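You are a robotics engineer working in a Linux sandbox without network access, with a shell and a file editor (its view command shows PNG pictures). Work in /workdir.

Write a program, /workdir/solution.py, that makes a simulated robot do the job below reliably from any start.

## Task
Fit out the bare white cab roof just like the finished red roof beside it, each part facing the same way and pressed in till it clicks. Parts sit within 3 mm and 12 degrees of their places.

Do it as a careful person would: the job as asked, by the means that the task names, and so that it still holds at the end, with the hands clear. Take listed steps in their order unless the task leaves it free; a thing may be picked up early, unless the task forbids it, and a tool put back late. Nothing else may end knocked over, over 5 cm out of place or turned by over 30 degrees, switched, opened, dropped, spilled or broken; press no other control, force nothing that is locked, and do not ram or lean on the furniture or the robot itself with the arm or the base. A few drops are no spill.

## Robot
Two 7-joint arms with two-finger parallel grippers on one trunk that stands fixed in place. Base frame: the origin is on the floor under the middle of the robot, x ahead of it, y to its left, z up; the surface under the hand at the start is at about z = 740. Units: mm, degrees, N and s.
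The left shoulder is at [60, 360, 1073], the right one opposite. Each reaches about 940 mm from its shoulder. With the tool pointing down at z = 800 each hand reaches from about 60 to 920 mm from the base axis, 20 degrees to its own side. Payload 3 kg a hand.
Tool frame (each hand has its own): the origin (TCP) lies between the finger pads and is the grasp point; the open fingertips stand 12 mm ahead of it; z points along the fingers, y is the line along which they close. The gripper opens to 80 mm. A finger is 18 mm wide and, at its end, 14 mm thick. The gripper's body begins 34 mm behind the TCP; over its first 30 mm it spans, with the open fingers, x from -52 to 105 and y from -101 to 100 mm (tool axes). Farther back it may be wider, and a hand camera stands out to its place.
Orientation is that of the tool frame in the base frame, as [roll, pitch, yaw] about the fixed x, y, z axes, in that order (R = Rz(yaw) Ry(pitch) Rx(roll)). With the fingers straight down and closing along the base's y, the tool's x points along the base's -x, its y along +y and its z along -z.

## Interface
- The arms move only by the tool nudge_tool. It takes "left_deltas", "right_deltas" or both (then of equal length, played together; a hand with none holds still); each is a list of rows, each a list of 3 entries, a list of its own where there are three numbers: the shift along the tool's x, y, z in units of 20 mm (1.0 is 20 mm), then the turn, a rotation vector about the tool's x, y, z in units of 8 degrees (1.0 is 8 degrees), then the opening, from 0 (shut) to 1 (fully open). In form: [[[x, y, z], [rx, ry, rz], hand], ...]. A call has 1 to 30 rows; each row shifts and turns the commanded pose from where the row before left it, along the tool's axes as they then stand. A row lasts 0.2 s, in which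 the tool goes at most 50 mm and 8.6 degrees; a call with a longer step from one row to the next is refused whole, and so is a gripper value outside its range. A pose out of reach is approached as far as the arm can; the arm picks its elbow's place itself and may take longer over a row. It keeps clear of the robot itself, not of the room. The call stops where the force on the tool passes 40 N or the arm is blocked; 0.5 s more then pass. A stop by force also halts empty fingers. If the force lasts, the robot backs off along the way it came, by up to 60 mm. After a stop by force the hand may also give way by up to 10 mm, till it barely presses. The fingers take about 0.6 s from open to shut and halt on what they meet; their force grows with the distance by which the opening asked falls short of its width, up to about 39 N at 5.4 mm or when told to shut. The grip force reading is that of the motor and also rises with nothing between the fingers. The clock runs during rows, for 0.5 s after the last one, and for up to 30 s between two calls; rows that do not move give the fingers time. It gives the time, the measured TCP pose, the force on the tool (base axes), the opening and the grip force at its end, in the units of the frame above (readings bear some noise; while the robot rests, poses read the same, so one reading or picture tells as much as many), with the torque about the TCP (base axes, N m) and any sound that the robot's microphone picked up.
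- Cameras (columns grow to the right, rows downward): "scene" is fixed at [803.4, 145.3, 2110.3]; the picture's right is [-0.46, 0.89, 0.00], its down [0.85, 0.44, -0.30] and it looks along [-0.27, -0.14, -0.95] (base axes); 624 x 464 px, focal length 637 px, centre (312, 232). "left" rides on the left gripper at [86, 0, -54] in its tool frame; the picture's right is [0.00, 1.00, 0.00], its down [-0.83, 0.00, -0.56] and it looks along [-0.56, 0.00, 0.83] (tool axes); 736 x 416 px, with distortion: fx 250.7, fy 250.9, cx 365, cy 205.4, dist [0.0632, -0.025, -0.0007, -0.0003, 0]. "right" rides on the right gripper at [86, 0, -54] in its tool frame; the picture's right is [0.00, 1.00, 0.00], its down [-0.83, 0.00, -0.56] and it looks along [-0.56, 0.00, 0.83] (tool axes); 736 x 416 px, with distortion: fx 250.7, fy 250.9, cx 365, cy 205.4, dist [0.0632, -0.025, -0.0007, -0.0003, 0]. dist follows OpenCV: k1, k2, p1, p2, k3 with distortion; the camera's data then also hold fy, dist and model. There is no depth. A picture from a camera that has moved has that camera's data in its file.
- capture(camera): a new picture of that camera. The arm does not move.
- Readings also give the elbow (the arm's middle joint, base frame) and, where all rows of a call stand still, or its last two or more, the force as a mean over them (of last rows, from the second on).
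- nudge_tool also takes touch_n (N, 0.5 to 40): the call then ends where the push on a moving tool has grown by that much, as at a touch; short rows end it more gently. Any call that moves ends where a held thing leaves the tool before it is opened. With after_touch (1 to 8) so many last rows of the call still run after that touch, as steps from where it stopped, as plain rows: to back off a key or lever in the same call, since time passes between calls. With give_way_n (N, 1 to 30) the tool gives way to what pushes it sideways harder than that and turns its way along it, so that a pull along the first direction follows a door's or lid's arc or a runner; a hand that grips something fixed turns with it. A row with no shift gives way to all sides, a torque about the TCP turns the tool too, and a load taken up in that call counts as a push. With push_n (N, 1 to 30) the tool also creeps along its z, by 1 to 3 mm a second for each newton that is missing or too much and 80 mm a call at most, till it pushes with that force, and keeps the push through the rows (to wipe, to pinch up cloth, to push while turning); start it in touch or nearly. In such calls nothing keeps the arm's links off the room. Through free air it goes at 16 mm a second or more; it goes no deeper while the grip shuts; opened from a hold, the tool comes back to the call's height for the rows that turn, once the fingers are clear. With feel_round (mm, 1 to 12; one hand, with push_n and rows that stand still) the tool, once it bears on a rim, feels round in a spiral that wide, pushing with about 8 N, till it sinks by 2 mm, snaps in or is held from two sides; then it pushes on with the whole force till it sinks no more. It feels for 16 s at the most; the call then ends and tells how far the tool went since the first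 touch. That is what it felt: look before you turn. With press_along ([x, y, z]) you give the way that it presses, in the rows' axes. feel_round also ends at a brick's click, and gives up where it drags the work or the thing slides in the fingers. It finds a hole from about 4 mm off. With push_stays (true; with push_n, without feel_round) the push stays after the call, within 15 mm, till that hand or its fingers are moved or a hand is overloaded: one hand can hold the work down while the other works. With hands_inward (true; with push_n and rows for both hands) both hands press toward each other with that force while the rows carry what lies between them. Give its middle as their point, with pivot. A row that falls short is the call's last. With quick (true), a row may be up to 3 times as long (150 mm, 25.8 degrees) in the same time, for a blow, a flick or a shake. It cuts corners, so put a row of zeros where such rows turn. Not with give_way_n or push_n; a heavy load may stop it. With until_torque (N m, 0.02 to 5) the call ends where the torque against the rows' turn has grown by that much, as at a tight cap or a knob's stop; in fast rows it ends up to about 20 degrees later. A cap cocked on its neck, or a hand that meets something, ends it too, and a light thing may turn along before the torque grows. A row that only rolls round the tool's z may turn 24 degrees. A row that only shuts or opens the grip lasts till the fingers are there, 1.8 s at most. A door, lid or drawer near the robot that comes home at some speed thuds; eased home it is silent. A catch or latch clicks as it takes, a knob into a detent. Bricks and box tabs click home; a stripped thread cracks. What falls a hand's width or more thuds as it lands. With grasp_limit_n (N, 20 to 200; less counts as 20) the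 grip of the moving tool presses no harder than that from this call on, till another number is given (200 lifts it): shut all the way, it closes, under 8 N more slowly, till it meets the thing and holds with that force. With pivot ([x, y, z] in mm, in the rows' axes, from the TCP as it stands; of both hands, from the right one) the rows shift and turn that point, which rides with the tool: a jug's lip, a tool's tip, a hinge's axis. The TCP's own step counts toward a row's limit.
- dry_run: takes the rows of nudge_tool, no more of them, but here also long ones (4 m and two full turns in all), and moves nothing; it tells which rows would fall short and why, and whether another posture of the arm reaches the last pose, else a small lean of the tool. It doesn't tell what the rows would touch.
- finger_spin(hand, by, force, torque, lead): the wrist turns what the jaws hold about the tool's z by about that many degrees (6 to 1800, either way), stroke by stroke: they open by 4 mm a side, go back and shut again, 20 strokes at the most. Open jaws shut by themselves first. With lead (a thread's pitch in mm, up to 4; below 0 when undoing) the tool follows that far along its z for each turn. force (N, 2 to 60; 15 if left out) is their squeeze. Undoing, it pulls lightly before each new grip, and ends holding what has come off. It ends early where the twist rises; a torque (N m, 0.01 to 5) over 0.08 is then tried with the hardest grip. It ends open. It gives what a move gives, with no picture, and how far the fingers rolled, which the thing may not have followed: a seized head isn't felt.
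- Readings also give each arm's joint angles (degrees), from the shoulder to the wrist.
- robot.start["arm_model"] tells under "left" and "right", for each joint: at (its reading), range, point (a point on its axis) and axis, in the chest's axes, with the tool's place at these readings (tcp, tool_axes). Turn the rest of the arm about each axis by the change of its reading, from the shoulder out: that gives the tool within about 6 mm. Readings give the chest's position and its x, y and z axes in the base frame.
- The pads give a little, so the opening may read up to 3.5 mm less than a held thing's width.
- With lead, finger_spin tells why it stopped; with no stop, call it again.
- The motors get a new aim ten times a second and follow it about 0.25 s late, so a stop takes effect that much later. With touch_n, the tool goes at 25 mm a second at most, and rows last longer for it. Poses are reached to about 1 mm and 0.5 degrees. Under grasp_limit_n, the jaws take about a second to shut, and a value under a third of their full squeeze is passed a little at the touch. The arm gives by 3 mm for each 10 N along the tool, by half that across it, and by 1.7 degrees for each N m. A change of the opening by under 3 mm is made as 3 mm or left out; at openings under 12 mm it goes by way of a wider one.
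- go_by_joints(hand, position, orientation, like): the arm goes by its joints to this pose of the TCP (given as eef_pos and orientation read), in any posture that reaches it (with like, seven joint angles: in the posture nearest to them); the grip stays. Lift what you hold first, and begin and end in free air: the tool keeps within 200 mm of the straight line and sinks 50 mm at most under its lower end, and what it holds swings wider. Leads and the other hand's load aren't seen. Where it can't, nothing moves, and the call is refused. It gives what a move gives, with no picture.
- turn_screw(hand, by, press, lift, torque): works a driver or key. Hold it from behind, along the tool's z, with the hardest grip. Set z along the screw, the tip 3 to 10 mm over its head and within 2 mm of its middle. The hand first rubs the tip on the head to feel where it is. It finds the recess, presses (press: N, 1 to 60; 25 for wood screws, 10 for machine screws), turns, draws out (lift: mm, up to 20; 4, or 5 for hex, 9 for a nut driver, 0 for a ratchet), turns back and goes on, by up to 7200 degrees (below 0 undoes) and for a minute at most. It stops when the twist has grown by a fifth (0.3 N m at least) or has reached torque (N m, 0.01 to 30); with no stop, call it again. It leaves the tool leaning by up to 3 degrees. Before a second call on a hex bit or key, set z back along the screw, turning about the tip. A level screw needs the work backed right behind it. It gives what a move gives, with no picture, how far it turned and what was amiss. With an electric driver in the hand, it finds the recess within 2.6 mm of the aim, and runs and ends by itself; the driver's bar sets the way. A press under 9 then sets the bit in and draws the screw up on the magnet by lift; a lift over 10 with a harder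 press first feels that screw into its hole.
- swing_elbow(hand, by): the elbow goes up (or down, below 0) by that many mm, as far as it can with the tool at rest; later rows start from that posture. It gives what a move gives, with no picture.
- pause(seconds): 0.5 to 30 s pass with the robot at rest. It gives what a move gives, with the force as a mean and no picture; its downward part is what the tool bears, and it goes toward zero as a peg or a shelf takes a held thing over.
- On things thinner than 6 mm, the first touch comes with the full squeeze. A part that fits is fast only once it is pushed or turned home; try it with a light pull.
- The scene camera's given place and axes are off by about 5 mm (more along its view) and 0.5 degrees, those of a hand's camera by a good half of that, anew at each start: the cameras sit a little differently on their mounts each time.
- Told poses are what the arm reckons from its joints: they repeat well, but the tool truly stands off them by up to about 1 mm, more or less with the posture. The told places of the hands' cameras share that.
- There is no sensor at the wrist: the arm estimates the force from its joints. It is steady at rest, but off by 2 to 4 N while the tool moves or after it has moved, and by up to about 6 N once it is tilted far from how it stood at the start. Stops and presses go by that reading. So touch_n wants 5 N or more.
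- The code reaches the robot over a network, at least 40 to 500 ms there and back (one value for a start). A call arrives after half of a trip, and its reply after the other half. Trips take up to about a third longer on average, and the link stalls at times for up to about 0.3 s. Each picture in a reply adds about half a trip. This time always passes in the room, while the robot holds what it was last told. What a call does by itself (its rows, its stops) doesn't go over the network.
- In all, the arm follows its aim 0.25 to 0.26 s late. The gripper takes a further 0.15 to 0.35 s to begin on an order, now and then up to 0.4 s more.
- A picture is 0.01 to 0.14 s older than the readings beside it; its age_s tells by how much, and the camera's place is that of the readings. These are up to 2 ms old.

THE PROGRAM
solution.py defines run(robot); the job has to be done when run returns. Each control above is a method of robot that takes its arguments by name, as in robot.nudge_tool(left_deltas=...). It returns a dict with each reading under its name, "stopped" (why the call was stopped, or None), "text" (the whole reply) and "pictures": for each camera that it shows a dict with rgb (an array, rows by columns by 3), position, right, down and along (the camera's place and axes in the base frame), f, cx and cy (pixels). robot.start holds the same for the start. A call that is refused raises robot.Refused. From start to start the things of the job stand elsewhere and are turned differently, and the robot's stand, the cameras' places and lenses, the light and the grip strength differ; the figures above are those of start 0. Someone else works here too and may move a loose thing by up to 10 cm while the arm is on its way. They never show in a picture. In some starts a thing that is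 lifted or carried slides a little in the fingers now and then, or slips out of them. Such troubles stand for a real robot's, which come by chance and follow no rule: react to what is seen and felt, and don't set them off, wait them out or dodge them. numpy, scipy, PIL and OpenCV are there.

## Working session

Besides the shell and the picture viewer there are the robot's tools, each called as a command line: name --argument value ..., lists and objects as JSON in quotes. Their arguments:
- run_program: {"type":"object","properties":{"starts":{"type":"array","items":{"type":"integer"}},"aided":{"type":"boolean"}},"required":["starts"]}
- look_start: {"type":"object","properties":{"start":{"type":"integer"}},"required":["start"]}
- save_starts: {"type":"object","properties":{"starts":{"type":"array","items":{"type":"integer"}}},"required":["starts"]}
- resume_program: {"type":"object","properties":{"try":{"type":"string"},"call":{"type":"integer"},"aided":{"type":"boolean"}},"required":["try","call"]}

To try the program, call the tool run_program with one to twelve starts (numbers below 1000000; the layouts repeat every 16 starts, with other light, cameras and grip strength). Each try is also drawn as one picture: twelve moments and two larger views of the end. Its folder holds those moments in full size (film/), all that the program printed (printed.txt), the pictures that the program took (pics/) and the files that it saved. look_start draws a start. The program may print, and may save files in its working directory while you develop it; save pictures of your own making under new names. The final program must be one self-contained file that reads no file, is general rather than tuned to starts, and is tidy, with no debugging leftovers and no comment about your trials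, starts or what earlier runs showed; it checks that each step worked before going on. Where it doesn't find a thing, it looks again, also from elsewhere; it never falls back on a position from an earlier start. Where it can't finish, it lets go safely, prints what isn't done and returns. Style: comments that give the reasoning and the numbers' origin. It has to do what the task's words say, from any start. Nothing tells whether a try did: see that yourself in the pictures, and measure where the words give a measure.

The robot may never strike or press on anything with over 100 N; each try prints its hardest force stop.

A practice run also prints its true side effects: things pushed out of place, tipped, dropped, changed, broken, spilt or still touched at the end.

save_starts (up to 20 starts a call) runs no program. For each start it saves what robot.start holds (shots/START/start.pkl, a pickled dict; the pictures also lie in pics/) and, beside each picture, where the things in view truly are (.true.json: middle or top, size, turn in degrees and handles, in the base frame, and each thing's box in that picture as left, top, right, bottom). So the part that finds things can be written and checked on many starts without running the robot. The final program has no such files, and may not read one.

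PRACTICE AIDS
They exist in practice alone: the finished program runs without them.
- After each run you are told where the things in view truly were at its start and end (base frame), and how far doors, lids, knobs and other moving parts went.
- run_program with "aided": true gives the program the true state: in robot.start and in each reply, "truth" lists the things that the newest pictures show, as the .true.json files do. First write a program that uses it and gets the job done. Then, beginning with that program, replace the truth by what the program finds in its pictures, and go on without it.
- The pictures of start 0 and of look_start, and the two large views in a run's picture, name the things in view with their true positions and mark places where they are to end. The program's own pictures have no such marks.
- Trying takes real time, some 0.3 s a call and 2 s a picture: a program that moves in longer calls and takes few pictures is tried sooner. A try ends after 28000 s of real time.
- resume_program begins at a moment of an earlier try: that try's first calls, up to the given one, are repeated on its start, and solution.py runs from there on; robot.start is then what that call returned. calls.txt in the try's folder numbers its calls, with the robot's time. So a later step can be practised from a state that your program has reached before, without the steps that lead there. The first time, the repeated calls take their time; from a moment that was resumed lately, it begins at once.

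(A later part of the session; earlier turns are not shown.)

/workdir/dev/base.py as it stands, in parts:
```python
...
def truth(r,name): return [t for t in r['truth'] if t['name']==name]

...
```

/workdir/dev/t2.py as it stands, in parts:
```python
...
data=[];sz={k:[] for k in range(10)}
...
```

```bash
cd /workdir && ls . dev runs v | head -150
```

```text
.:
dev
pics
runs
shots
solution.py
start0
v

dev:
base.py
cal004.pkl
cal005.pkl
cam.py
e1.py
e2.py
e3.py
e4.py
e5.py
e6.py
fit10.pkl
fit14.pkl
fit18.pkl
geo.py
kin.py
mont.py
t1.py
t2.py
t3.py
t4.py

runs:
002_start0
003_start0
004_start1
004_start2
004_start4
005_start0
006_start0
007_start0
007_start1
007_start2
007_start3
007_start4
007_start5
007_start6
007_start7
008_start10
008_start11
008_start12
008_start13
008_start14
008_start15
008_start8
008_start9

v:
a.png
b.png
sc0.png
sc1.png
sc2.png
sc3.png
```

```bash
cd /workdir && cat dev/base.py dev/cam.py dev/kin.py
```

```text
import numpy as np, cv2, pickle, os, sys, time
from scipy.spatial.transform import Rotation as Rot
np.set_printoptions(precision=2, suppress=True, linewidth=200)
def unit(v):
    v=np.asarray(v,float); return v/np.linalg.norm(v)
def rpy(o): return Rot.from_euler('xyz',o,degrees=True).as_matrix()
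def rot(axis,deg): return Rot.from_rotvec(unit(axis)*np.radians(deg)).as_matrix()
DOWN=np.diag([-1.,1,-1])
def tool(yaw=0,tilt=0):
    # tilt>0: camera side goes up
    return rot([0,0,1],yaw)@DOWN@rot([0,1,0],tilt)
CAM_P=np.array([86.,0,-54]); CAM_R=np.array([[0,1,0],[-.827,0,-.562],[-.562,0,.827]]).T
class Rig:
    def __init__(s,robot):
        s.r=robot; s.last=robot.start; s.open={h:min(1,robot.start[h+'_gripper_width']/80) for h in('left','right')}
        s.log=[]; s.cmd={h:s.pose(h) for h in('left','right')}
    def pose(s,h): return np.array(s.last[h+'_eef_pos']),rpy(s.last[h+'_orientation'])
    def rows(s,h,p,R,step=40,ang=8,op=None,frm=None,n=None):
        p0,R0=frm or s.cmd[h]; p=np.asarray(p,float)
        rv=Rot.from_matrix(R0.T@R).as_rotvec()
        n=n or max(1,int(np.ceil(max(np.linalg.norm(p-p0)/step,np.degrees(np.linalg.norm(rv))/ang))))
        out=[];Rc=R0
        for i in range(n):
            out.append([list(Rc.T@(p-p0)/n/20),list(np.degrees(rv)/n/8),s.open[h] if op is None else op])
            Rc=Rc@Rot.from_rotvec(rv/n).as_matrix()
        return out
    def play(s,h,rows,**k):
        for i in range(0,len(rows),30):
            s.last=s.r.nudge_tool(**{h+'_deltas':[[[float(x) for x in a],[float(x) for x in b],float(c)] for a,b,c in rows[i:i+30]]},**k)
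            p,R=s.cmd[h]
            for a,b,c in rows[i:i+30]:
                p=p+R@np.array(a)*20; R=R@Rot.from_rotvec(np.radians(np.array(b)*8)).as_matrix()
            s.cmd[h]=(p,R)
            extra=[l for l in s.last['text'].split('\n') if not l.startswith(('t:','left_','right_','chest','left joints','right joints','stops so far'))]
            if extra: print('   ##',extra)
            if s.last['stopped'] or 'push_n' in k or 'out of reach' in s.last['text']: s.cmd[h]=s.pose(h)
            if s.last['stopped']: break
        s.open[h]=rows[-1][2]
        return s.last
    def move(s,h,p,R,step=40,ang=8,op=None,**k):
        r=s.play(h,s.rows(h,p,R,step,ang,op),**k)
        q,Q=s.pose(h)
        print('move',h,np.array(p),'err',q-p,'ang',np.degrees(Rot.from_matrix(Q@R.T).as_rotvec()),'F',r[h+'_ft_force'],'w',r[h+'_gripper_width'],'t',r['t'])
        return r
    def grip(s,h,op,n=3,**k): return s.play(h,[[[0,0,0],[0,0,0],op]]*n,**k)
    def snap(s,cam,tag=''):
        r=s.r.capture(camera=cam)
        s.log.append((tag,cam,r)); return r['pictures'][cam]
    def look(s,h,target,dist,yaw,tilt,tag=''):
        R=tool(yaw,tilt); c=np.array(target,float)-dist*(R@CAM_R[:,2])
        s.move(h,c-R@CAM_P,R); return s.snap(h,tag)
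    def save(s): pickle.dump(s.log,open('log.pkl','wb'))
def truth(r,name): return [t for t in r['truth'] if t['name']==name]

def frame(z,y):
    z=unit(z); y=unit(np.array(y,float)-np.dot(y,z)*z); return np.stack([np.cross(y,z),y,z],1)
def camframe(along,right):
    z=unit(along); x=unit(np.array(right,float)-np.dot(right,z)*z); return np.stack([x,np.cross(z,x),z],1)@CAM_R.T
def lookfrom(g,h,target,dist,along,right,tag=''):
    R=camframe(along,right); c=np.array(target,float)-dist*unit(along)
    g.move(h,c-R@CAM_P,R); return g.snap(h,tag)
def fl(rows): return [[[float(x) for x in a],[float(x) for x in b],float(c)] for a,b,c in rows]
SIDE={'left':1,'right':-1}
def split(R):
    z=R[:,2]; ax=np.cross([0,0,-1],z); n=np.linalg.norm(ax)
    sw=ax/n*np.arctan2(n,-z[2]) if n>1e-9 else np.zeros(3)
    T=Rot.from_rotvec(-sw).as_matrix()@R
    return sw,np.degrees(np.arctan2(-T[1,0],-T[0,0]))
def unwrap(h,p,yaw):
    mid=np.degrees(np.arctan2(p[1]-360*SIDE[h],p[0]-60))-45*SIDE[h]
    return mid+(yaw-mid+180)%360-180
def path_rows(g,h,p,R,op=None,step=45,ang=8.2,n=None):
    p0,R0=g.cmd[h]; p=np.asarray(p,float)
    s0,y0=split(R0); s1,y1=split(R); y0=unwrap(h,p0,y0); y1=unwrap(h,p,y1)
    m=n or max(1,int(np.ceil(np.linalg.norm(p-p0)/step)))
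    while True:
        rows=[];pc,Rc=p0,R0
        for k in np.arange(1,m+1)/m:
            pn=p0+(p-p0)*k; Rn=Rot.from_rotvec(s0+(s1-s0)*k).as_matrix()@tool(y0+(y1-y0)*k)
            rows.append([Rc.T@(pn-pc)/20,np.degrees(Rot.from_matrix(Rc.T@Rn).as_rotvec())/8,g.open[h] if op is None else op]); pc,Rc=pn,Rn
        if max(np.linalg.norm(r[1]) for r in rows)*8<=ang: return rows
        m+=1
def go(g,h,p,R,op=None,step=45,quiet=False,**k):
    r=g.play(h,path_rows(g,h,p,R,op,step),**k); q,Q=g.pose(h)
    if not quiet: print('go',h,np.array(p).round(),'err',q-p,'ang',np.degrees(Rot.from_matrix(Q@R.T).as_rotvec()).round(1),'F',r[h+'_ft_force'],'w',r[h+'_gripper_width'],'t',r['t'],np.array(r[h+'_joint angles']).round().astype(int))
    return r
def snap(g,cam,tag=''):
    r=g.r.capture(camera=cam); g.log.append((tag,cam,r['pictures'][cam],{k:v for k,v in g.last.items() if k not in('pictures','text')},r.get('truth'))); return r['pictures'][cam]
def view(g,h,target,dist,R,tag='',op=None,quiet=True):
    c=np.array(target,float)-dist*(R@CAM_R[:,2]); go(g,h,c-R@CAM_P,R,op=op,quiet=quiet)
    g.last=g.r.pause(seconds=0.5); return snap(g,h,tag)

def d2(a): return np.array([np.cos(np.radians(a)),np.sin(np.radians(a)),0])
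def calviews(g,h,c):
    s=SIDE[h]
    for yaw,tilt,d,op,off in[(0,10,190,.5,-20),(-60*s,25,200,.2,0),(-120*s,20,200,0,0),(-180*s,34,200,.5,0),(-90*s,0,190,1,-20)]:
        R=tool(yaw,tilt); view(g,h,c-off*rot([0,0,1],yaw)@[-1,0,0],d,R,f'cal {yaw} {tilt}',op=op)
Q=dict(quiet=True)
def exact(g,h,p,R,**k):
    go(g,h,p,R,quiet=True,**k); g.last=g.r.pause(seconds=.5)
def short(g,h,tag):
    r=g.last; print(tag,r[h+'_eef_pos'],'F',r[h+'_ft_force'],'w',r[h+'_gripper_width'],r[h+'_grasp_force'],'t',r['t'])
def tr(g,name,near):
    t=min(truth(g.last,name),key=lambda t:np.linalg.norm(np.array(t['centre'])-near),default=None)
    if t: print('   truth',name,t['centre'],t.get('yaw'),t.get('tilt'))
def both(g,goals,op=None):
    n=max(len(path_rows(g,h,*goals[h])) for h in goals)
    rows={h:path_rows(g,h,*goals[h],op=op,n=n) for h in goals}; n=max(len(r) for r in rows.values())
    for h in rows: rows[h]+= [[[0,0,0],[0,0,0],rows[h][-1][2]]]*(n+2-len(rows[h])); g.open[h]=rows[h][-1][2]
    for i in range(0,n+2,30):
        g.last=g.r.nudge_tool(**{h+'_deltas':fl(rows[h][i:i+30]) for h in rows})
        if g.last['stopped'] or 'out of reach' in g.last['text']: print('!!',g.last['stopped'],[l for l in g.last['text'].split('\n') if 'reach' in l]); break
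    for h in goals:
        g.cmd[h]=(np.array(goals[h][0],float),goals[h][1])
        if np.linalg.norm(g.pose(h)[0]-goals[h][0])>3: g.cmd[h]=g.pose(h)
def camat(c,R): return (np.array(c,float)-R@CAM_P,R)
import numpy as np,cv2,json,pickle
def project(pic,P):
    P=np.asarray(P,float); d=P-np.asarray(pic['position'])
    z=d@np.asarray(pic['along']); x=d@np.asarray(pic['right'])/z; y=d@np.asarray(pic['down'])/z
    if 'dist' in pic:
        k1,k2,p1,p2,k3=pic['dist']; r2=x*x+y*y; s=1+k1*r2+k2*r2*r2+k3*r2**3
        x,y=x*s+2*p1*x*y+p2*(r2+2*x*x), y*s+p1*(r2+2*y*y)+2*p2*x*y
    return np.stack([pic['f']*x+pic['cx'],pic.get('fy',pic['f'])*y+pic['cy']],-1)
def ortho(pic,c,z,w,h,res=1.,yaw=0):
    u,v=np.meshgrid((np.arange(int(w/res))-w/res/2)*res,(np.arange(int(h/res))-h/res/2)*res)
    a=np.radians(yaw); ca,sa=np.cos(a),np.sin(a)
    P=np.stack([c[0]+v*ca-u*sa,c[1]+v*sa+u*ca,np.full_like(u,z)],-1)
    m=project(pic,P).astype(np.float32)
    return cv2.remap(pic['rgb'],m[...,0],m[...,1],cv2.INTER_CUBIC)
def truths(i):
    th={}
    for c in ['scene','left','right']:
        for t in json.load(open(f'/workdir/shots/{i}/pics/000_{c}.true.json'))['things']: th[(t['name'],tuple(t['centre']))]=t
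    return list(th.values())
def skew(v): return np.array([[0,-v[2],v[1]],[v[2],0,-v[0]],[-v[1],v[0],0.]])
class Kin:
    def __init__(s,start,h):
        m=start['arm_model'][h]; c=np.array(start['chest position'])
        s.q0=np.array(m['at']); s.lim=np.array(m['range']); s.pt=np.array(m['point'])+c; s.ax=np.array([unit(a) for a in m['axis']])
        s.p0=np.array(m['tcp'])+c; s.R0=rpy(start[h+'_orientation'])
    def fk(s,q):
        R=np.eye(3);t=np.zeros(3);P=[];A=[]
        for i in range(7):
            P.append(R@s.pt[i]+t);A.append(R@s.ax[i])
            K=skew(s.ax[i]);a=np.radians(q[i]-s.q0[i]);E=np.eye(3)+np.sin(a)*K+(1-np.cos(a))*K@K
            t=t+R@(s.pt[i]-E@s.pt[i]);R=R@E
        return R@s.p0+t,R@s.R0,np.array(P),np.array(A)
    def ik(s,p,R,q,it=60,centre=0.):
        q=np.array(q,float); mid=s.lim.mean(1); half=(s.lim[:,1]-s.lim[:,0])/2
        for k in range(it):
            pc,Rc,P,A=s.fk(q)
            e=np.r_[(p-pc)/200,Rot.from_matrix(R@Rc.T).as_rotvec()]
            J=np.vstack([np.cross(A,pc-P).T/200,A.T])
            Ji=J.T@np.linalg.inv(J@J.T+1e-3*np.eye(6))
            d=Ji@e
            if centre and k<it-5: d+=(np.eye(7)-Ji@J)@(-centre*((q-mid)/half)**5)
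            d*=min(1,0.3/np.abs(d).max()); q=np.clip(q+np.degrees(d),s.lim[:,0],s.lim[:,1])
            if not centre and np.abs(e).max()<1e-3: break
        return q,np.abs(e).max()
    def margin(s,q): return np.minimum(q-s.lim[:,0],s.lim[:,1]-q).min()
    def follow(s,q,path):
        m=1e9;em=0
        for p,R in path:
            q,e=s.ik(p,R,q); m=min(m,s.margin(q)); em=max(em,e)
        return q,m,em
```

```bash
cd /workdir && cat dev/geo.py dev/t2.py dev/t4.py dev/mont.py dev/e5.py dev/e6.py
```

```text
exec(open('/workdir/dev/base.py').read());exec(open('/workdir/dev/cam.py').read())
from scipy.optimize import least_squares
from scipy.spatial import ConvexHull
from scipy.ndimage import map_coordinates
S0=np.array([[-51,-34.5],[-17,-34.5],[17,-34.5],[51,-34.5],[-51,33.4],[51,33.4],[0,21.3],[-68,71.2],[68,71.2],[17,71.2]],float)
SZ=np.array([[9,6]]*6+[[17,25]]+[[7,7]]*3,float)
src=open('/workdir/dev/t2.py').read()
exec(src[src.index('def W('):src.index('data=[]')]); exec(src[src.index('def campic'):src.index('for mode in')])
def calib(l,roof,h):
    obs=[]
    for tag,cam,pic,rd,_ in l:
        if cam!=h or not tag.startswith('cal'): continue
        o={k:detect(pic,roof,k) for k in range(10)};o={k:v for k,v in o.items() if v is not None}
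        obs.append((pic,(np.array(rd[h+'_eef_pos']),rpy(rd[h+'_orientation'])),list(o),np.array([v[0] for v in o.values()])))
    def res(y): return np.concatenate([(project(campic(ob[0],ob[1],y[:6]),W(np.array(roof)+y[6:9],S0[ob[2]],780+y[9]))-ob[3]).ravel() for ob in obs if len(ob[2])]+[y[6:]*[.03,.03,.05,.5]])
    r=least_squares(res,np.zeros(10),loss='soft_l1',f_scale=.5); print(h,r.x,np.median(np.abs(r.fun))); return r.x[:6]
def calpic(e,cal): 
    tag,h,pic,rd,_=e; return campic(pic,(np.array(rd[h+'_eef_pos']),rpy(rd[h+'_orientation'])),cal[h])
def box(x,y,z): return np.array([[a,b,c] for a in x for b in y for c in z],float)
def lathe(axis,centre,*rings,n=24):
    a=np.arange(n)*2*np.pi/n; o=[]
    for t,r in rings:
        u,v=r*np.cos(a),r*np.sin(a); w=np.full(n,float(t))
        o.append(np.stack([u,w,v] if axis=='y' else [u,v,w],1)+centre)
    return np.vstack(o)
def draw(im,pic,pieces,p,R,o,sc):
    for V in pieces:
        uv=(project(pic,V@R.T+p)-o+.5)*sc-.5
        cv2.polylines(im,[(cv2.convexHull(uv.astype(np.float32))*16).astype(np.int32)],True,(0,255,0),1,cv2.LINE_AA,4)
def crop(pic,c,n,sc):
    o=np.round(project(pic,c)-n/2).astype(int)
    im=cv2.warpAffine(pic['rgb'],np.float32([[1,0,-o[0]],[0,1,-o[1]]]),(n,n))
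    return cv2.resize(im,None,fx=sc,fy=sc,interpolation=cv2.INTER_CUBIC),o
exec(open('dev/base.py').read());exec(open('dev/cam.py').read())
from scipy.optimize import least_squares
S0=np.array([[-51,-35],[-17,-35],[17,-35],[51,-35],[-51,33],[51,33],[0,21],[-68,70.5],[68,70.5],[-17,70.5]],float)
SZ=np.array([[9,6]]*6+[[17,25]]+[[7,7]]*3,float)
def W(roof,xy,z=780):
    xy=np.asarray(xy,float);c,s=np.cos(np.radians(roof[2])),np.sin(np.radians(roof[2]))
    return np.stack([roof[0]+c*xy[...,0]-s*xy[...,1],roof[1]+s*xy[...,0]+c*xy[...,1],np.full(xy.shape[:-1],z)],-1)
def detect(pic,roof,k,r=0.33):
    h=SZ[k]/2+8;u,v=np.meshgrid(np.arange(-h[0],h[0],r),np.arange(-h[1],h[1],r))
    m=project(pic,W(roof,np.stack([u,v],-1)+S0[k])).astype(np.float32)
    if m.min()<2 or m[...,0].max()>733 or m[...,1].max()>413: return
    g=cv2.remap(pic['rgb'].astype(np.float32).mean(2),m[...,0],m[...,1],cv2.INTER_CUBIC)
    bg=np.percentile(g,70); 
    if bg<120: return
    d=1-g/bg
    n,lab,st,ce=cv2.connectedComponentsWithStats((d>0.25).astype(np.uint8))
    best=None
    for i in range(1,n):
        x,y,w,hh,a=st[i]
        if x==0 or y==0 or x+w==g.shape[1] or y+hh==g.shape[0]: continue
        if 0.5<a*r*r/SZ[k].prod()<1.4: best=i
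    if best is None: return
    mk=cv2.dilate((lab==best).astype(np.uint8),np.ones((7,7)))>0
    w=np.clip((d-0.08)/0.3,0,1)*mk
    c=np.array([(w*u).sum(),(w*v).sum()])/w.sum()
    return project(pic,W(roof,c+S0[k])),np.sqrt(12*np.array([(w*(u-c[0])**2).sum(),(w*(v-c[1])**2).sum()])/w.sum())
data=[];sz={k:[] for k in range(10)}
for st,roof in [(1,[610,80,-82]),(2,[648,90,-90]),(4,[600,72,-88])]:
    l=pickle.load(open(f'runs/004_start{st}/log.pkl','rb'))
    for h in('left','right'):
        obs=[]
        for tag,cam,pic,rd,_ in l:
            if cam!=h: continue
            o={k:detect(pic,roof,k) for k in range(10)};o={k:v for k,v in o.items() if v is not None}
            for k in o: sz[k].append(o[k][1])
            R=rpy(rd[h+'_orientation']);p=np.array(rd[h+'_eef_pos'])
            Rg=np.stack([pic['right'],pic['down'],pic['along']],1)@CAM_R.T
            pg=pic['position']-Rg@[86,0,-54.4]
            obs.append((pic,(p,R),(pg,Rg),list(o),np.array([v[0] for v in o.values()])))
        print(st,h,[len(o[3]) for o in obs],np.array([o[2][0]-o[1][0] for o in obs]).mean(0),np.array([o[2][0]-o[1][0] for o in obs]).std(0))
        data.append((roof,obs))
print({k:np.median(v,0).round(1).tolist() for k,v in sz.items()})
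def campic(pic,T,e):
    p,R=T;C=R@Rot.from_rotvec(np.radians(e[3:])).as_matrix()@CAM_R
    return dict(pic,position=p+R@(np.array([86,0,-54.4])+e[:3]),right=C[:,0],down=C[:,1],along=C[:,2])
for mode in(1,2):
    def res(x,pri=True):
        S=S0+x[:20].reshape(10,2);o=[]
        for i,(roof,obs) in enumerate(data):
            y=x[20+10*i:30+10*i]
            for ob in obs:
                if len(ob[3]): o.append((project(campic(ob[0],ob[mode],y[:6]),W(np.array(roof)+y[6:9],S[ob[3]],780+y[9]))-ob[4]).ravel())
            if pri:o.append(y[6:]*[.3,.3,.5,.1])
        return np.concatenate(o)
    r=least_squares(res,np.zeros(20+10*len(data)),loss='soft_l1',f_scale=.5)
    print(mode,'rms',res(r.x,False).std(),np.median(np.abs(res(r.x,False))));print((S0+r.x[:20].reshape(10,2)).T);print(r.x[20:].reshape(-1,10))
    if mode==1: pickle.dump(r.x[20:].reshape(-1,10),open('dev/cal004.pkl','wb'))
exec(open('/workdir/dev/geo.py').read())
l=pickle.load(open('runs/005_start0/log.pkl','rb')); cal=pickle.load(open('dev/cal005.pkl','rb'))
lamp=[box([-6,6],[-4,4],[0,4.3]),lathe('y',[0,0,13],(-6.5,5),(-5.8,9),(-3.8,9)),lathe('y',[0,0,13],(-3.8,8.6),(3.5,8.3),(5.5,5),(6.5,.5))]
def horn(L):
    m=7-L
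    return [box([-7,7],[-7,7],[0,5.5]),lathe('y',[0,0,12],(-4,6),(6,6)),lathe('y',[0,0,12],(-4,2.4),(-4+(m+4)*.5,3.5)),lathe('y',[0,0,12],(-4+(m+4)*.5,3.5),(-4+(m+4)*.8,5)),lathe('y',[0,0,12],(-4+(m+4)*.8,5),(m,7))]
beacon=[lathe('z',[0,0,0],(0,8),(5.5,8)),lathe('z',[0,0,0],(5.5,7),(17,6.8),(20.5,5),(22.5,2.5),(23,.3))]
aerial=[lathe('z',[0,0,0],(0,6),(18,5)),lathe('z',[0,0,0],(18,1.2),(72,1.2)),lathe('z',[0,0,0],(72,2.2),(78,2.2))]
cooler=[box([-18,18],[-24,24],[0,15])]
parts=[lamp]*4+[horn(49),horn(33),cooler,beacon,beacon,aerial]
roof=[553,288,-86]; R=rot([0,0,1],roof[2]); ims=[]
for k in(35,36):
    pic=calpic(l[k],cal); im,o=crop(pic,[556,288,795],380,2.5)
    for P,s in zip(parts,S0): draw(im,pic,P,W(roof,s),R,o,2.5)
    ims.append(im)
cv2.imwrite('v/a.png',np.hstack(ims)[...,::-1])
import sys,cv2,numpy as np
# mont.py out cols scale file[:x,y,w,h] ...
out,cols,sc=sys.argv[1],int(sys.argv[2]),float(sys.argv[3]); ims=[]
for a in sys.argv[4:]:
    f,*c=a.split(':'); im=cv2.imread(f)
    if c:
        x,y,w,h=map(int,c[0].split(',')); im=im[y:y+h,x:x+w]
    im=cv2.resize(im,None,fx=sc,fy=sc,interpolation=cv2.INTER_CUBIC if sc>=1 else cv2.INTER_AREA)
    cv2.putText(im,f.split('/')[-1][:-4],(2,12),0,0.4,(0,255,0),1)
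    ims.append(im)
H=max(i.shape[0] for i in ims);W=max(i.shape[1] for i in ims)
o=np.zeros((H*((len(ims)+cols-1)//cols),W*cols,3),np.uint8)
for k,i in enumerate(ims): o[k//cols*H:k//cols*H+i.shape[0],k%cols*W:k%cols*W+i.shape[1]]=i
cv2.imwrite(out,o)
def run(robot):
    g=Rig(robot); roof=np.array([556,-79,780.]); RR=rot([0,0,1],-87)
    park={'left':[450,380,1000],'right':[450,-380,1000]}
    for h in('left','right'): go(g,h,park[h],tool(),**Q)
    def job(A,B,name,seat,pegdir,hz,zB,opB,sg,sock,yawB,off,feel,opA=.3):
        s=SIDE[A]
        p=np.array([seat[0],seat[1],753.5])+11*d2(pegdir); R=tool(pegdir-180)
        go(g,A,[p[0],p[1],900],R,op=opA,**Q); go(g,A,p+[0,0,20],R,**Q); go(g,A,p,R,step=10,**Q); snap(g,A,'prepick'); g.grip(A,0,1); short(g,A,'pick')
        go(g,A,[p[0],p[1],930],R,**Q); snap(g,A,'picked')
        tb=np.radians(40); z_B=np.array([0,s*np.sin(tb),-np.cos(tb)]); zA=np.array([0,-s*np.cos(tb),-np.sin(tb)])
        RA=np.stack([z_B,np.cross(zA,z_B),zA],1); H=np.array([520,0,930.])
        go(g,A,H,RA); RB=frame(z_B,sg*zA); pB=H+RA@[-11-zB,0,13.5-hz]
        go(g,B,pB-70*z_B,RB,op=opB); snap(g,B,'far'); snap(g,A,'farA')
        go(g,B,pB-25*z_B,RB,step=20,**Q); snap(g,B,'near')
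        go(g,B,pB,RB,step=8); snap(g,B,'at'); snap(g,A,'atA'); snap(g,'scene')
        g.grip(B,0,1); short(g,B,'B shut'); short(g,A,'A');
        g.grip(A,.25,2); short(g,B,'A open'); go(g,B,pB-40*z_B,RB,step=15,**Q); snap(g,A,'afterA'); snap(g,B,'afterB')
        go(g,A,park[A],tool(0),**Q)
        t=roof+RR@[sock[0],sock[1],0]; R=tool(yawB); t=t+R@[off[0],off[1],0]
        go(g,B,t+[0,0,110],R,**Q); exact(g,B,t+[0,0,zB+11],R); short(g,B,'hover'); snap(g,B,'hover'); print(t+[0,0,zB]); tr(g,name,t)
        g.play(B,[[[0,0,.25],[0,0,0],0]]*3,touch_n=6); short(g,B,'touch')
        if feel:
            g.play(B,[[[0,0,0],[0,0,0],0]]*3,push_n=25,feel_round=4); short(g,B,'feel')
        else:
            g.play(B,[[[0,0,0],[0,0,0],0]]*10,push_n=25); short(g,B,'push')
        snap(g,B,'in'); tr(g,name,t)
        g.grip(B,opB,2); go(g,B,t+[0,0,130],R,**Q); snap(g,B,'done'); tr(g,name,t); tr(g,'bare cab roof',t)
        go(g,B,park[B],tool(0),**Q)
    job('left','right','spot lamp',np.array([436,49,0])+7*d2(61),61,6.7,16,.35,1,(51,-34.5),93,(0,0),False)
    job('right','left','spot lamp',np.array([432,-131,0])+7*d2(253),253,6.7,16,.35,-1,(17,-34.5),-87,(2.5,1.5),True,.2)
    g.save()
def run(robot):
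    g=Rig(robot); T={}
    def note():
        for t in g.log[-1][4]: T[(t['name'],tuple(t['centre']))]=t
    for t in robot.start['truth']: T[(t['name'],tuple(t['centre']))]=t
    both(g,{h:camat([490,230*SIDE[h],1090],tool(0,20)) for h in SIDE},op=0)
    for h in SIDE: snap(g,h,'over'); note()
    c=np.array([t for t in T.values() if t['name']=='bare cab roof'][0]['centre']); c[2]=780
    for dx,tilt,cols in((-110,25,(0,1,2)),(30,8,(2,1,0))):
        for k in cols:
            both(g,{'left':camat([c[0]+dx,c[1]+90+130*k,980],tool(0,tilt)),'right':camat([c[0]+dx,c[1]-300+130*k,980],tool(0,tilt))})
            for h in SIDE: snap(g,h,'survey'); note()
    park={'left':([400,470,1000],tool()),'right':([400,-470,1000],tool())}
    both(g,park)
    parts=[t for t in T.values() if any(n in t['name'] for n in('spot lamp','air horn','beacon','cooler','aerial'))]
    red=[t for t in T.values() if t['name']=='finished cab roof'][0]
    tall=[(np.array(red['centre'])+rot([0,0,1],red['yaw'])@[17,71,0],150)]+[(np.array(t['centre']),70) for t in parts if t['name']=='aerial']
    for h in SIDE:
        s=SIDE[h]
        for yaw,tilt in((0,10),(-90*s,20),(-180*s,25),(-90*s,0)):
            R=tool(yaw,tilt); both(g,{h:camat(c-rot([0,0,1],yaw)@[1,0,0]*(50 if tilt>5 else 110)+[0,0,185 if tilt>5 else 150],R)}); snap(g,h,'cal')
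        mine=sorted([t for t in parts if (t['centre'][1]>c[1]-20)==(h=='left')],key=lambda t:t['centre'][1])
        for yaw in(-90*s,0):
            for t in mine:
                p=np.array(t['centre']); R=tool(yaw); p=p+rot([0,0,1],yaw)@[35,0,0]
                z=875 if any(np.linalg.norm((p-a)[:2])<r for a,r in tall) else 822
                both(g,{h:([p[0],p[1],880],R)}) if z<875 else None
                both(g,{h:([p[0],p[1],z],R)}); snap(g,h,'close %s %d %d'%(t['name'],*t['centre'][:2]))
                if z<875: go(g,h,[p[0],p[1],880],R,**Q)
            mine=mine[::-1]
        both(g,park)
    g.save(); pickle.dump(list(T.values()),open('truth.pkl','wb'))
```

```bash
cd /workdir && cat > dev/t5.py <<'EOF'
exec(open('/workdir/dev/geo.py').read())
import glob
def rundir(i): return '/workdir/runs/00%d_start%d'%(7 if i<8 else 8,i)
i=int(sys.argv[1])
l=pickle.load(open(rundir(i)+'/log.pkl','rb')); T=pickle.load(open(rundir(i)+'/truth.pkl','rb'))
print([e[0] for e in l])
for t in T: print(t)
print(l[0][2].keys(), l[0][3].keys())
EOF
python3 dev/t5.py 3; ls runs/007_start3 runs/007_start3/pics | head -80; cat runs/007_start3/printed.txt | tail -20
```

```text
['over', 'over', 'survey', 'survey', 'survey', 'survey', 'survey', 'survey', 'survey', 'survey', 'survey', 'survey', 'survey', 'survey', 'cal', 'cal', 'cal', 'cal', 'close spot lamp 301 30', 'close spot lamp 355 103', 'close beacon 310 106', 'close beacon 550 172', 'close spot lamp 315 251', 'close spot lamp 315 251', 'close beacon 550 172', 'close beacon 310 106', 'close spot lamp 355 103', 'close spot lamp 301 30', 'cal', 'cal', 'cal', 'cal', 'close roof cooler 363 -276', 'close short air horn 461 -265', 'close long air horn 560 -259', 'close aerial 479 -201', 'close spot lamp 344 -91', 'close spot lamp 344 -91',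 'close aerial 479 -201', 'close long air horn 560 -259', 'close short air horn 461 -265', 'close roof cooler 363 -276']
{'name': 'bare cab roof', 'centre': [458.0, -13.0, 760.0], 'size': [177.0, 167.0, 40.0], 'yaw': -89.0, 'tilt': 0, 'foot_top_z': [740.0, 780.0]}
{'name': 'spot lamp', 'centre': [301.0, 30.0, 746.0], 'size': [18.0, 13.0, 30.0], 'yaw': 52.0, 'tilt': 90, 'foot_top_z': [740.0, 753.0]}
{'name': 'spot lamp', 'centre': [315.0, 251.0, 746.0], 'size': [18.0, 13.0, 30.0], 'yaw': 94.0, 'tilt': 90, 'foot_top_z': [740.0, 753.0]}
{'name': 'spot lamp', 'centre': [344.0, -91.0, 746.0], 'size': [18.0, 13.0, 30.0], 'yaw': 171.0, 'tilt': 90, 'foot_top_z': [740.0, 753.0]}
{'name': 'spot lamp', 'centre': [355.0, 103.0, 746.0], 'size': [18.0, 13.0, 30.0], 'yaw': 128.0, 'tilt': 90, 'foot_top_z': [740.0, 753.0]}
{'name': 'long air horn', 'centre': [560.0, -259.0, 747.0], 'size': [14.0, 49.0, 27.0], 'yaw': 68.0, 'tilt': 89, 'foot_top_z': [739.0, 755.0]}
{'name': 'short air horn', 'centre': [461.0, -265.0, 747.0], 'size': [14.0, 33.0, 27.0], 'yaw': -168.0, 'tilt': 89, 'foot_top_z': [739.0, 755.0]}
{'name': 'beacon', 'centre': [550.0, 172.0, 748.0], 'size': [16.0, 16.0, 31.0], 'yaw': -47.0, 'tilt': 96, 'foot_top_z': [736.0, 759.0]}
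{'name': 'beacon', 'centre': [310.0, 106.0, 748.0], 'size': [16.0, 16.0, 31.0], 'yaw': 174.0, 'tilt': 96, 'foot_top_z': [736.0, 759.0]}
{'name': 'roof cooler', 'centre': [363.0, -276.0, 751.0], 'size': [36.0, 48.0, 23.0], 'yaw': -154.0, 'tilt': 0, 'foot_top_z': [740.0, 763.0]}
{'name': 'aerial', 'centre': [479.0, -201.0, 793.0], 'size': [12.0, 12.0, 86.0], 'yaw': -94.0, 'tilt': 0, 'foot_top_z': [750.0, 836.0]}
{'name': 'loading ramp', 'centre': [620.0, 277.0, 746.0], 'size': [210.0, 70.0, 12.0], 'yaw': -90.0, 'tilt': 0, 'foot_top_z': [740.0, 752.0]}
{'name': 'finished cab roof', 'centre': [444.0, 343.0, 799.0], 'size': [177.0, 167.0, 118.0], 'yaw': -92.0, 'tilt': 0, 'foot_top_z': [740.0, 858.0]}
{'name': 'yellow duster', 'centre': [722.0, -244.0, 740.0], 'corners': [[822.0, -147.0, 741.0], [623.0, -140.0, 741.0], [617.0, -338.0, 741.0], [816.0, -344.0, 742.0]], 'top_z': 742.0, 'own_corners': [[623.0, -140.0, 741.0], [617.0, -338.0, 741.0], [816.0, -344.0, 742.0], [822.0, -147.0, 741.0]], 'lies_open': 1.0}
{'name': 'stray screw', 'centre': [564.0, 143.0, 742.0], 'size': [14.0, 5.0, 5.0], 'yaw': -111.0, 'tilt': 30, 'foot_top_z': [738.0, 746.0]}
{'name': 'model skip', 'centre': [630.0, -395.0, 763.0], 'size': [108.0, 86.0, 46.0], 'yaw': 0.0, 'tilt': 0, 'foot_top_z': [740.0, 786.0]}
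{'name': 'horn block', 'centre': [441.0, -169.0, 749.0], 'size': [87.0, 132.0, 18.0], 'yaw': -94.0, 'tilt': 0, 'foot_top_z': [740.0, 758.0]}
{'name': 'lamp block', 'centre': [445.0, 158.0, 749.0], 'size': [87.0, 132.0, 18.0], 'yaw': -90.0, 'tilt': 0, 'foot_top_z': [740.0, 758.0]}
{'name': 'spare floor panel', 'centre': [645.0, 50.0, 744.0], 'size': [160.0, 100.0, 8.0], 'yaw': -90.0, 'tilt': 0, 'foot_top_z': [740.0, 748.0]}
{'name': 'stray screw', 'centre': [580.0, -45.0, 742.0], 'size': [14.0, 5.0, 5.0], 'yaw': -35.0, 'tilt': 30, 'foot_top_z': [738.0, 746.0]}
{'name': 'stray screw', 'centre': [582.0, -457.0, 742.0], 'size': [14.0, 5.0, 5.0], 'yaw': -106.0, 'tilt': 30, 'foot_top_z': [738.0, 746.0]}
{'name': 'paint brush', 'centre': [714.0, -109.0, 745.0], 'size': [158.0, 18.0, 12.0], 'yaw': 5.0, 'tilt': 14, 'foot_top_z': [736.0, 754.0]}
{'name': 'white bracket blank', 'centre': [725.0, 350.0, 742.0], 'size': [60.0, 42.0, 4.0], 'yaw': -90.0, 'tilt': 0, 'foot_top_z': [740.0, 744.0]}
dict_keys(['position', 'right', 'down', 'along', 'f', 'cx', 'cy', 'fy', 'dist', 'model', 'age_s', 'rgb']) dict_keys(['stopped', 't', 'left_eef_pos', 'left_orientation', 'left_ft_force', 'left_mean force', 'left_moment', 'left_gripper_width', 'left_grasp_force', 'left_joint angles', 'left_elbow', 'right_eef_pos', 'right_orientation', 'right_ft_force', 'right_mean force', 'right_moment', 'right_gripper_width', 'right_grasp_force', 'right_joint angles', 'right_elbow', "left joints allow a turn about the tool's z of", "right joints allow a turn about the tool's z of", 'chest position', 'chest axes', 'truth'])
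runs/007_start3:
calls.txt
film
film.png
log.pkl
pics
printed.txt
solution.py
truth.pkl

runs/007_start3/pics:
000_left.json
000_left.png
000_right.json
000_right.png
000_scene.json
000_scene.png
002_left.json
002_left.png
003_right.json
003_right.png
006_left.json
006_left.png
007_right.json
007_right.png
009_left.json
009_left.png
010_right.json
010_right.png
013_left.json
013_left.png
014_right.json
014_right.png
016_left.json
016_left.png
017_right.json
017_right.png
020_left.json
020_left.png
021_right.json
021_right.png
023_left.json
023_left.png
024_right.json
024_right.png
028_left.json
028_left.png
031_left.json
031_left.png
033_left.json
033_left.png
036_left.json
036_left.png
039_left.json
039_left.png
044_left.json
044_left.png
049_left.json
049_left.png
054_left.json
054_left.png
059_left.json
059_left.png
064_left.json
064_left.png
069_left.json
069_left.png
074_left.json
074_left.png
079_left.json
079_left.png
084_left.json
084_left.png
089_right.json
089_right.png
092_right.json
092_right.png
094_right.json
094_right.png
097_right.json
```

View /workdir/start0/pics/000_scene.png

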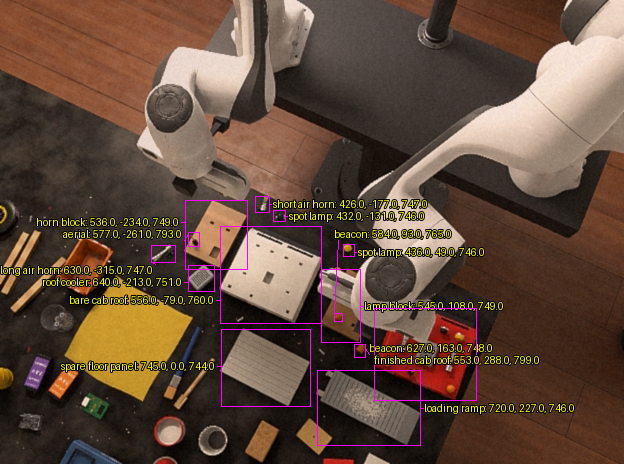

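```bash
cd /workdir && cat > dev/data.py <<'EOF'
import pickle, numpy as np
def rundir(i): return '/workdir/runs/00%d_start%d'%(7 if i<8 else 8,i)
def load(i):
    return pickle.load(open(rundir(i)+'/log.pkl','rb')), pickle.load(open(rundir(i)+'/truth.pkl','rb'))
EOF
cat > dev/t5.py <<'EOF'
exec(open('/workdir/dev/geo.py').read()); exec(open('/workdir/dev/data.py').read())
i=int(sys.argv[1]); l,T=load(i)
ims=[e[2]['rgb'] for e in l if e[0] in('over','survey')]
ims=[ims[0],ims[1],ims[2],ims[3],ims[4],ims[5]]
cv2.imwrite('v/a.png',np.vstack([np.hstack(ims[k:k+2]) for k in(0,2,4)])[...,::-1])
EOF
python3 dev/t5.py 3
```

```text
(no output)
```

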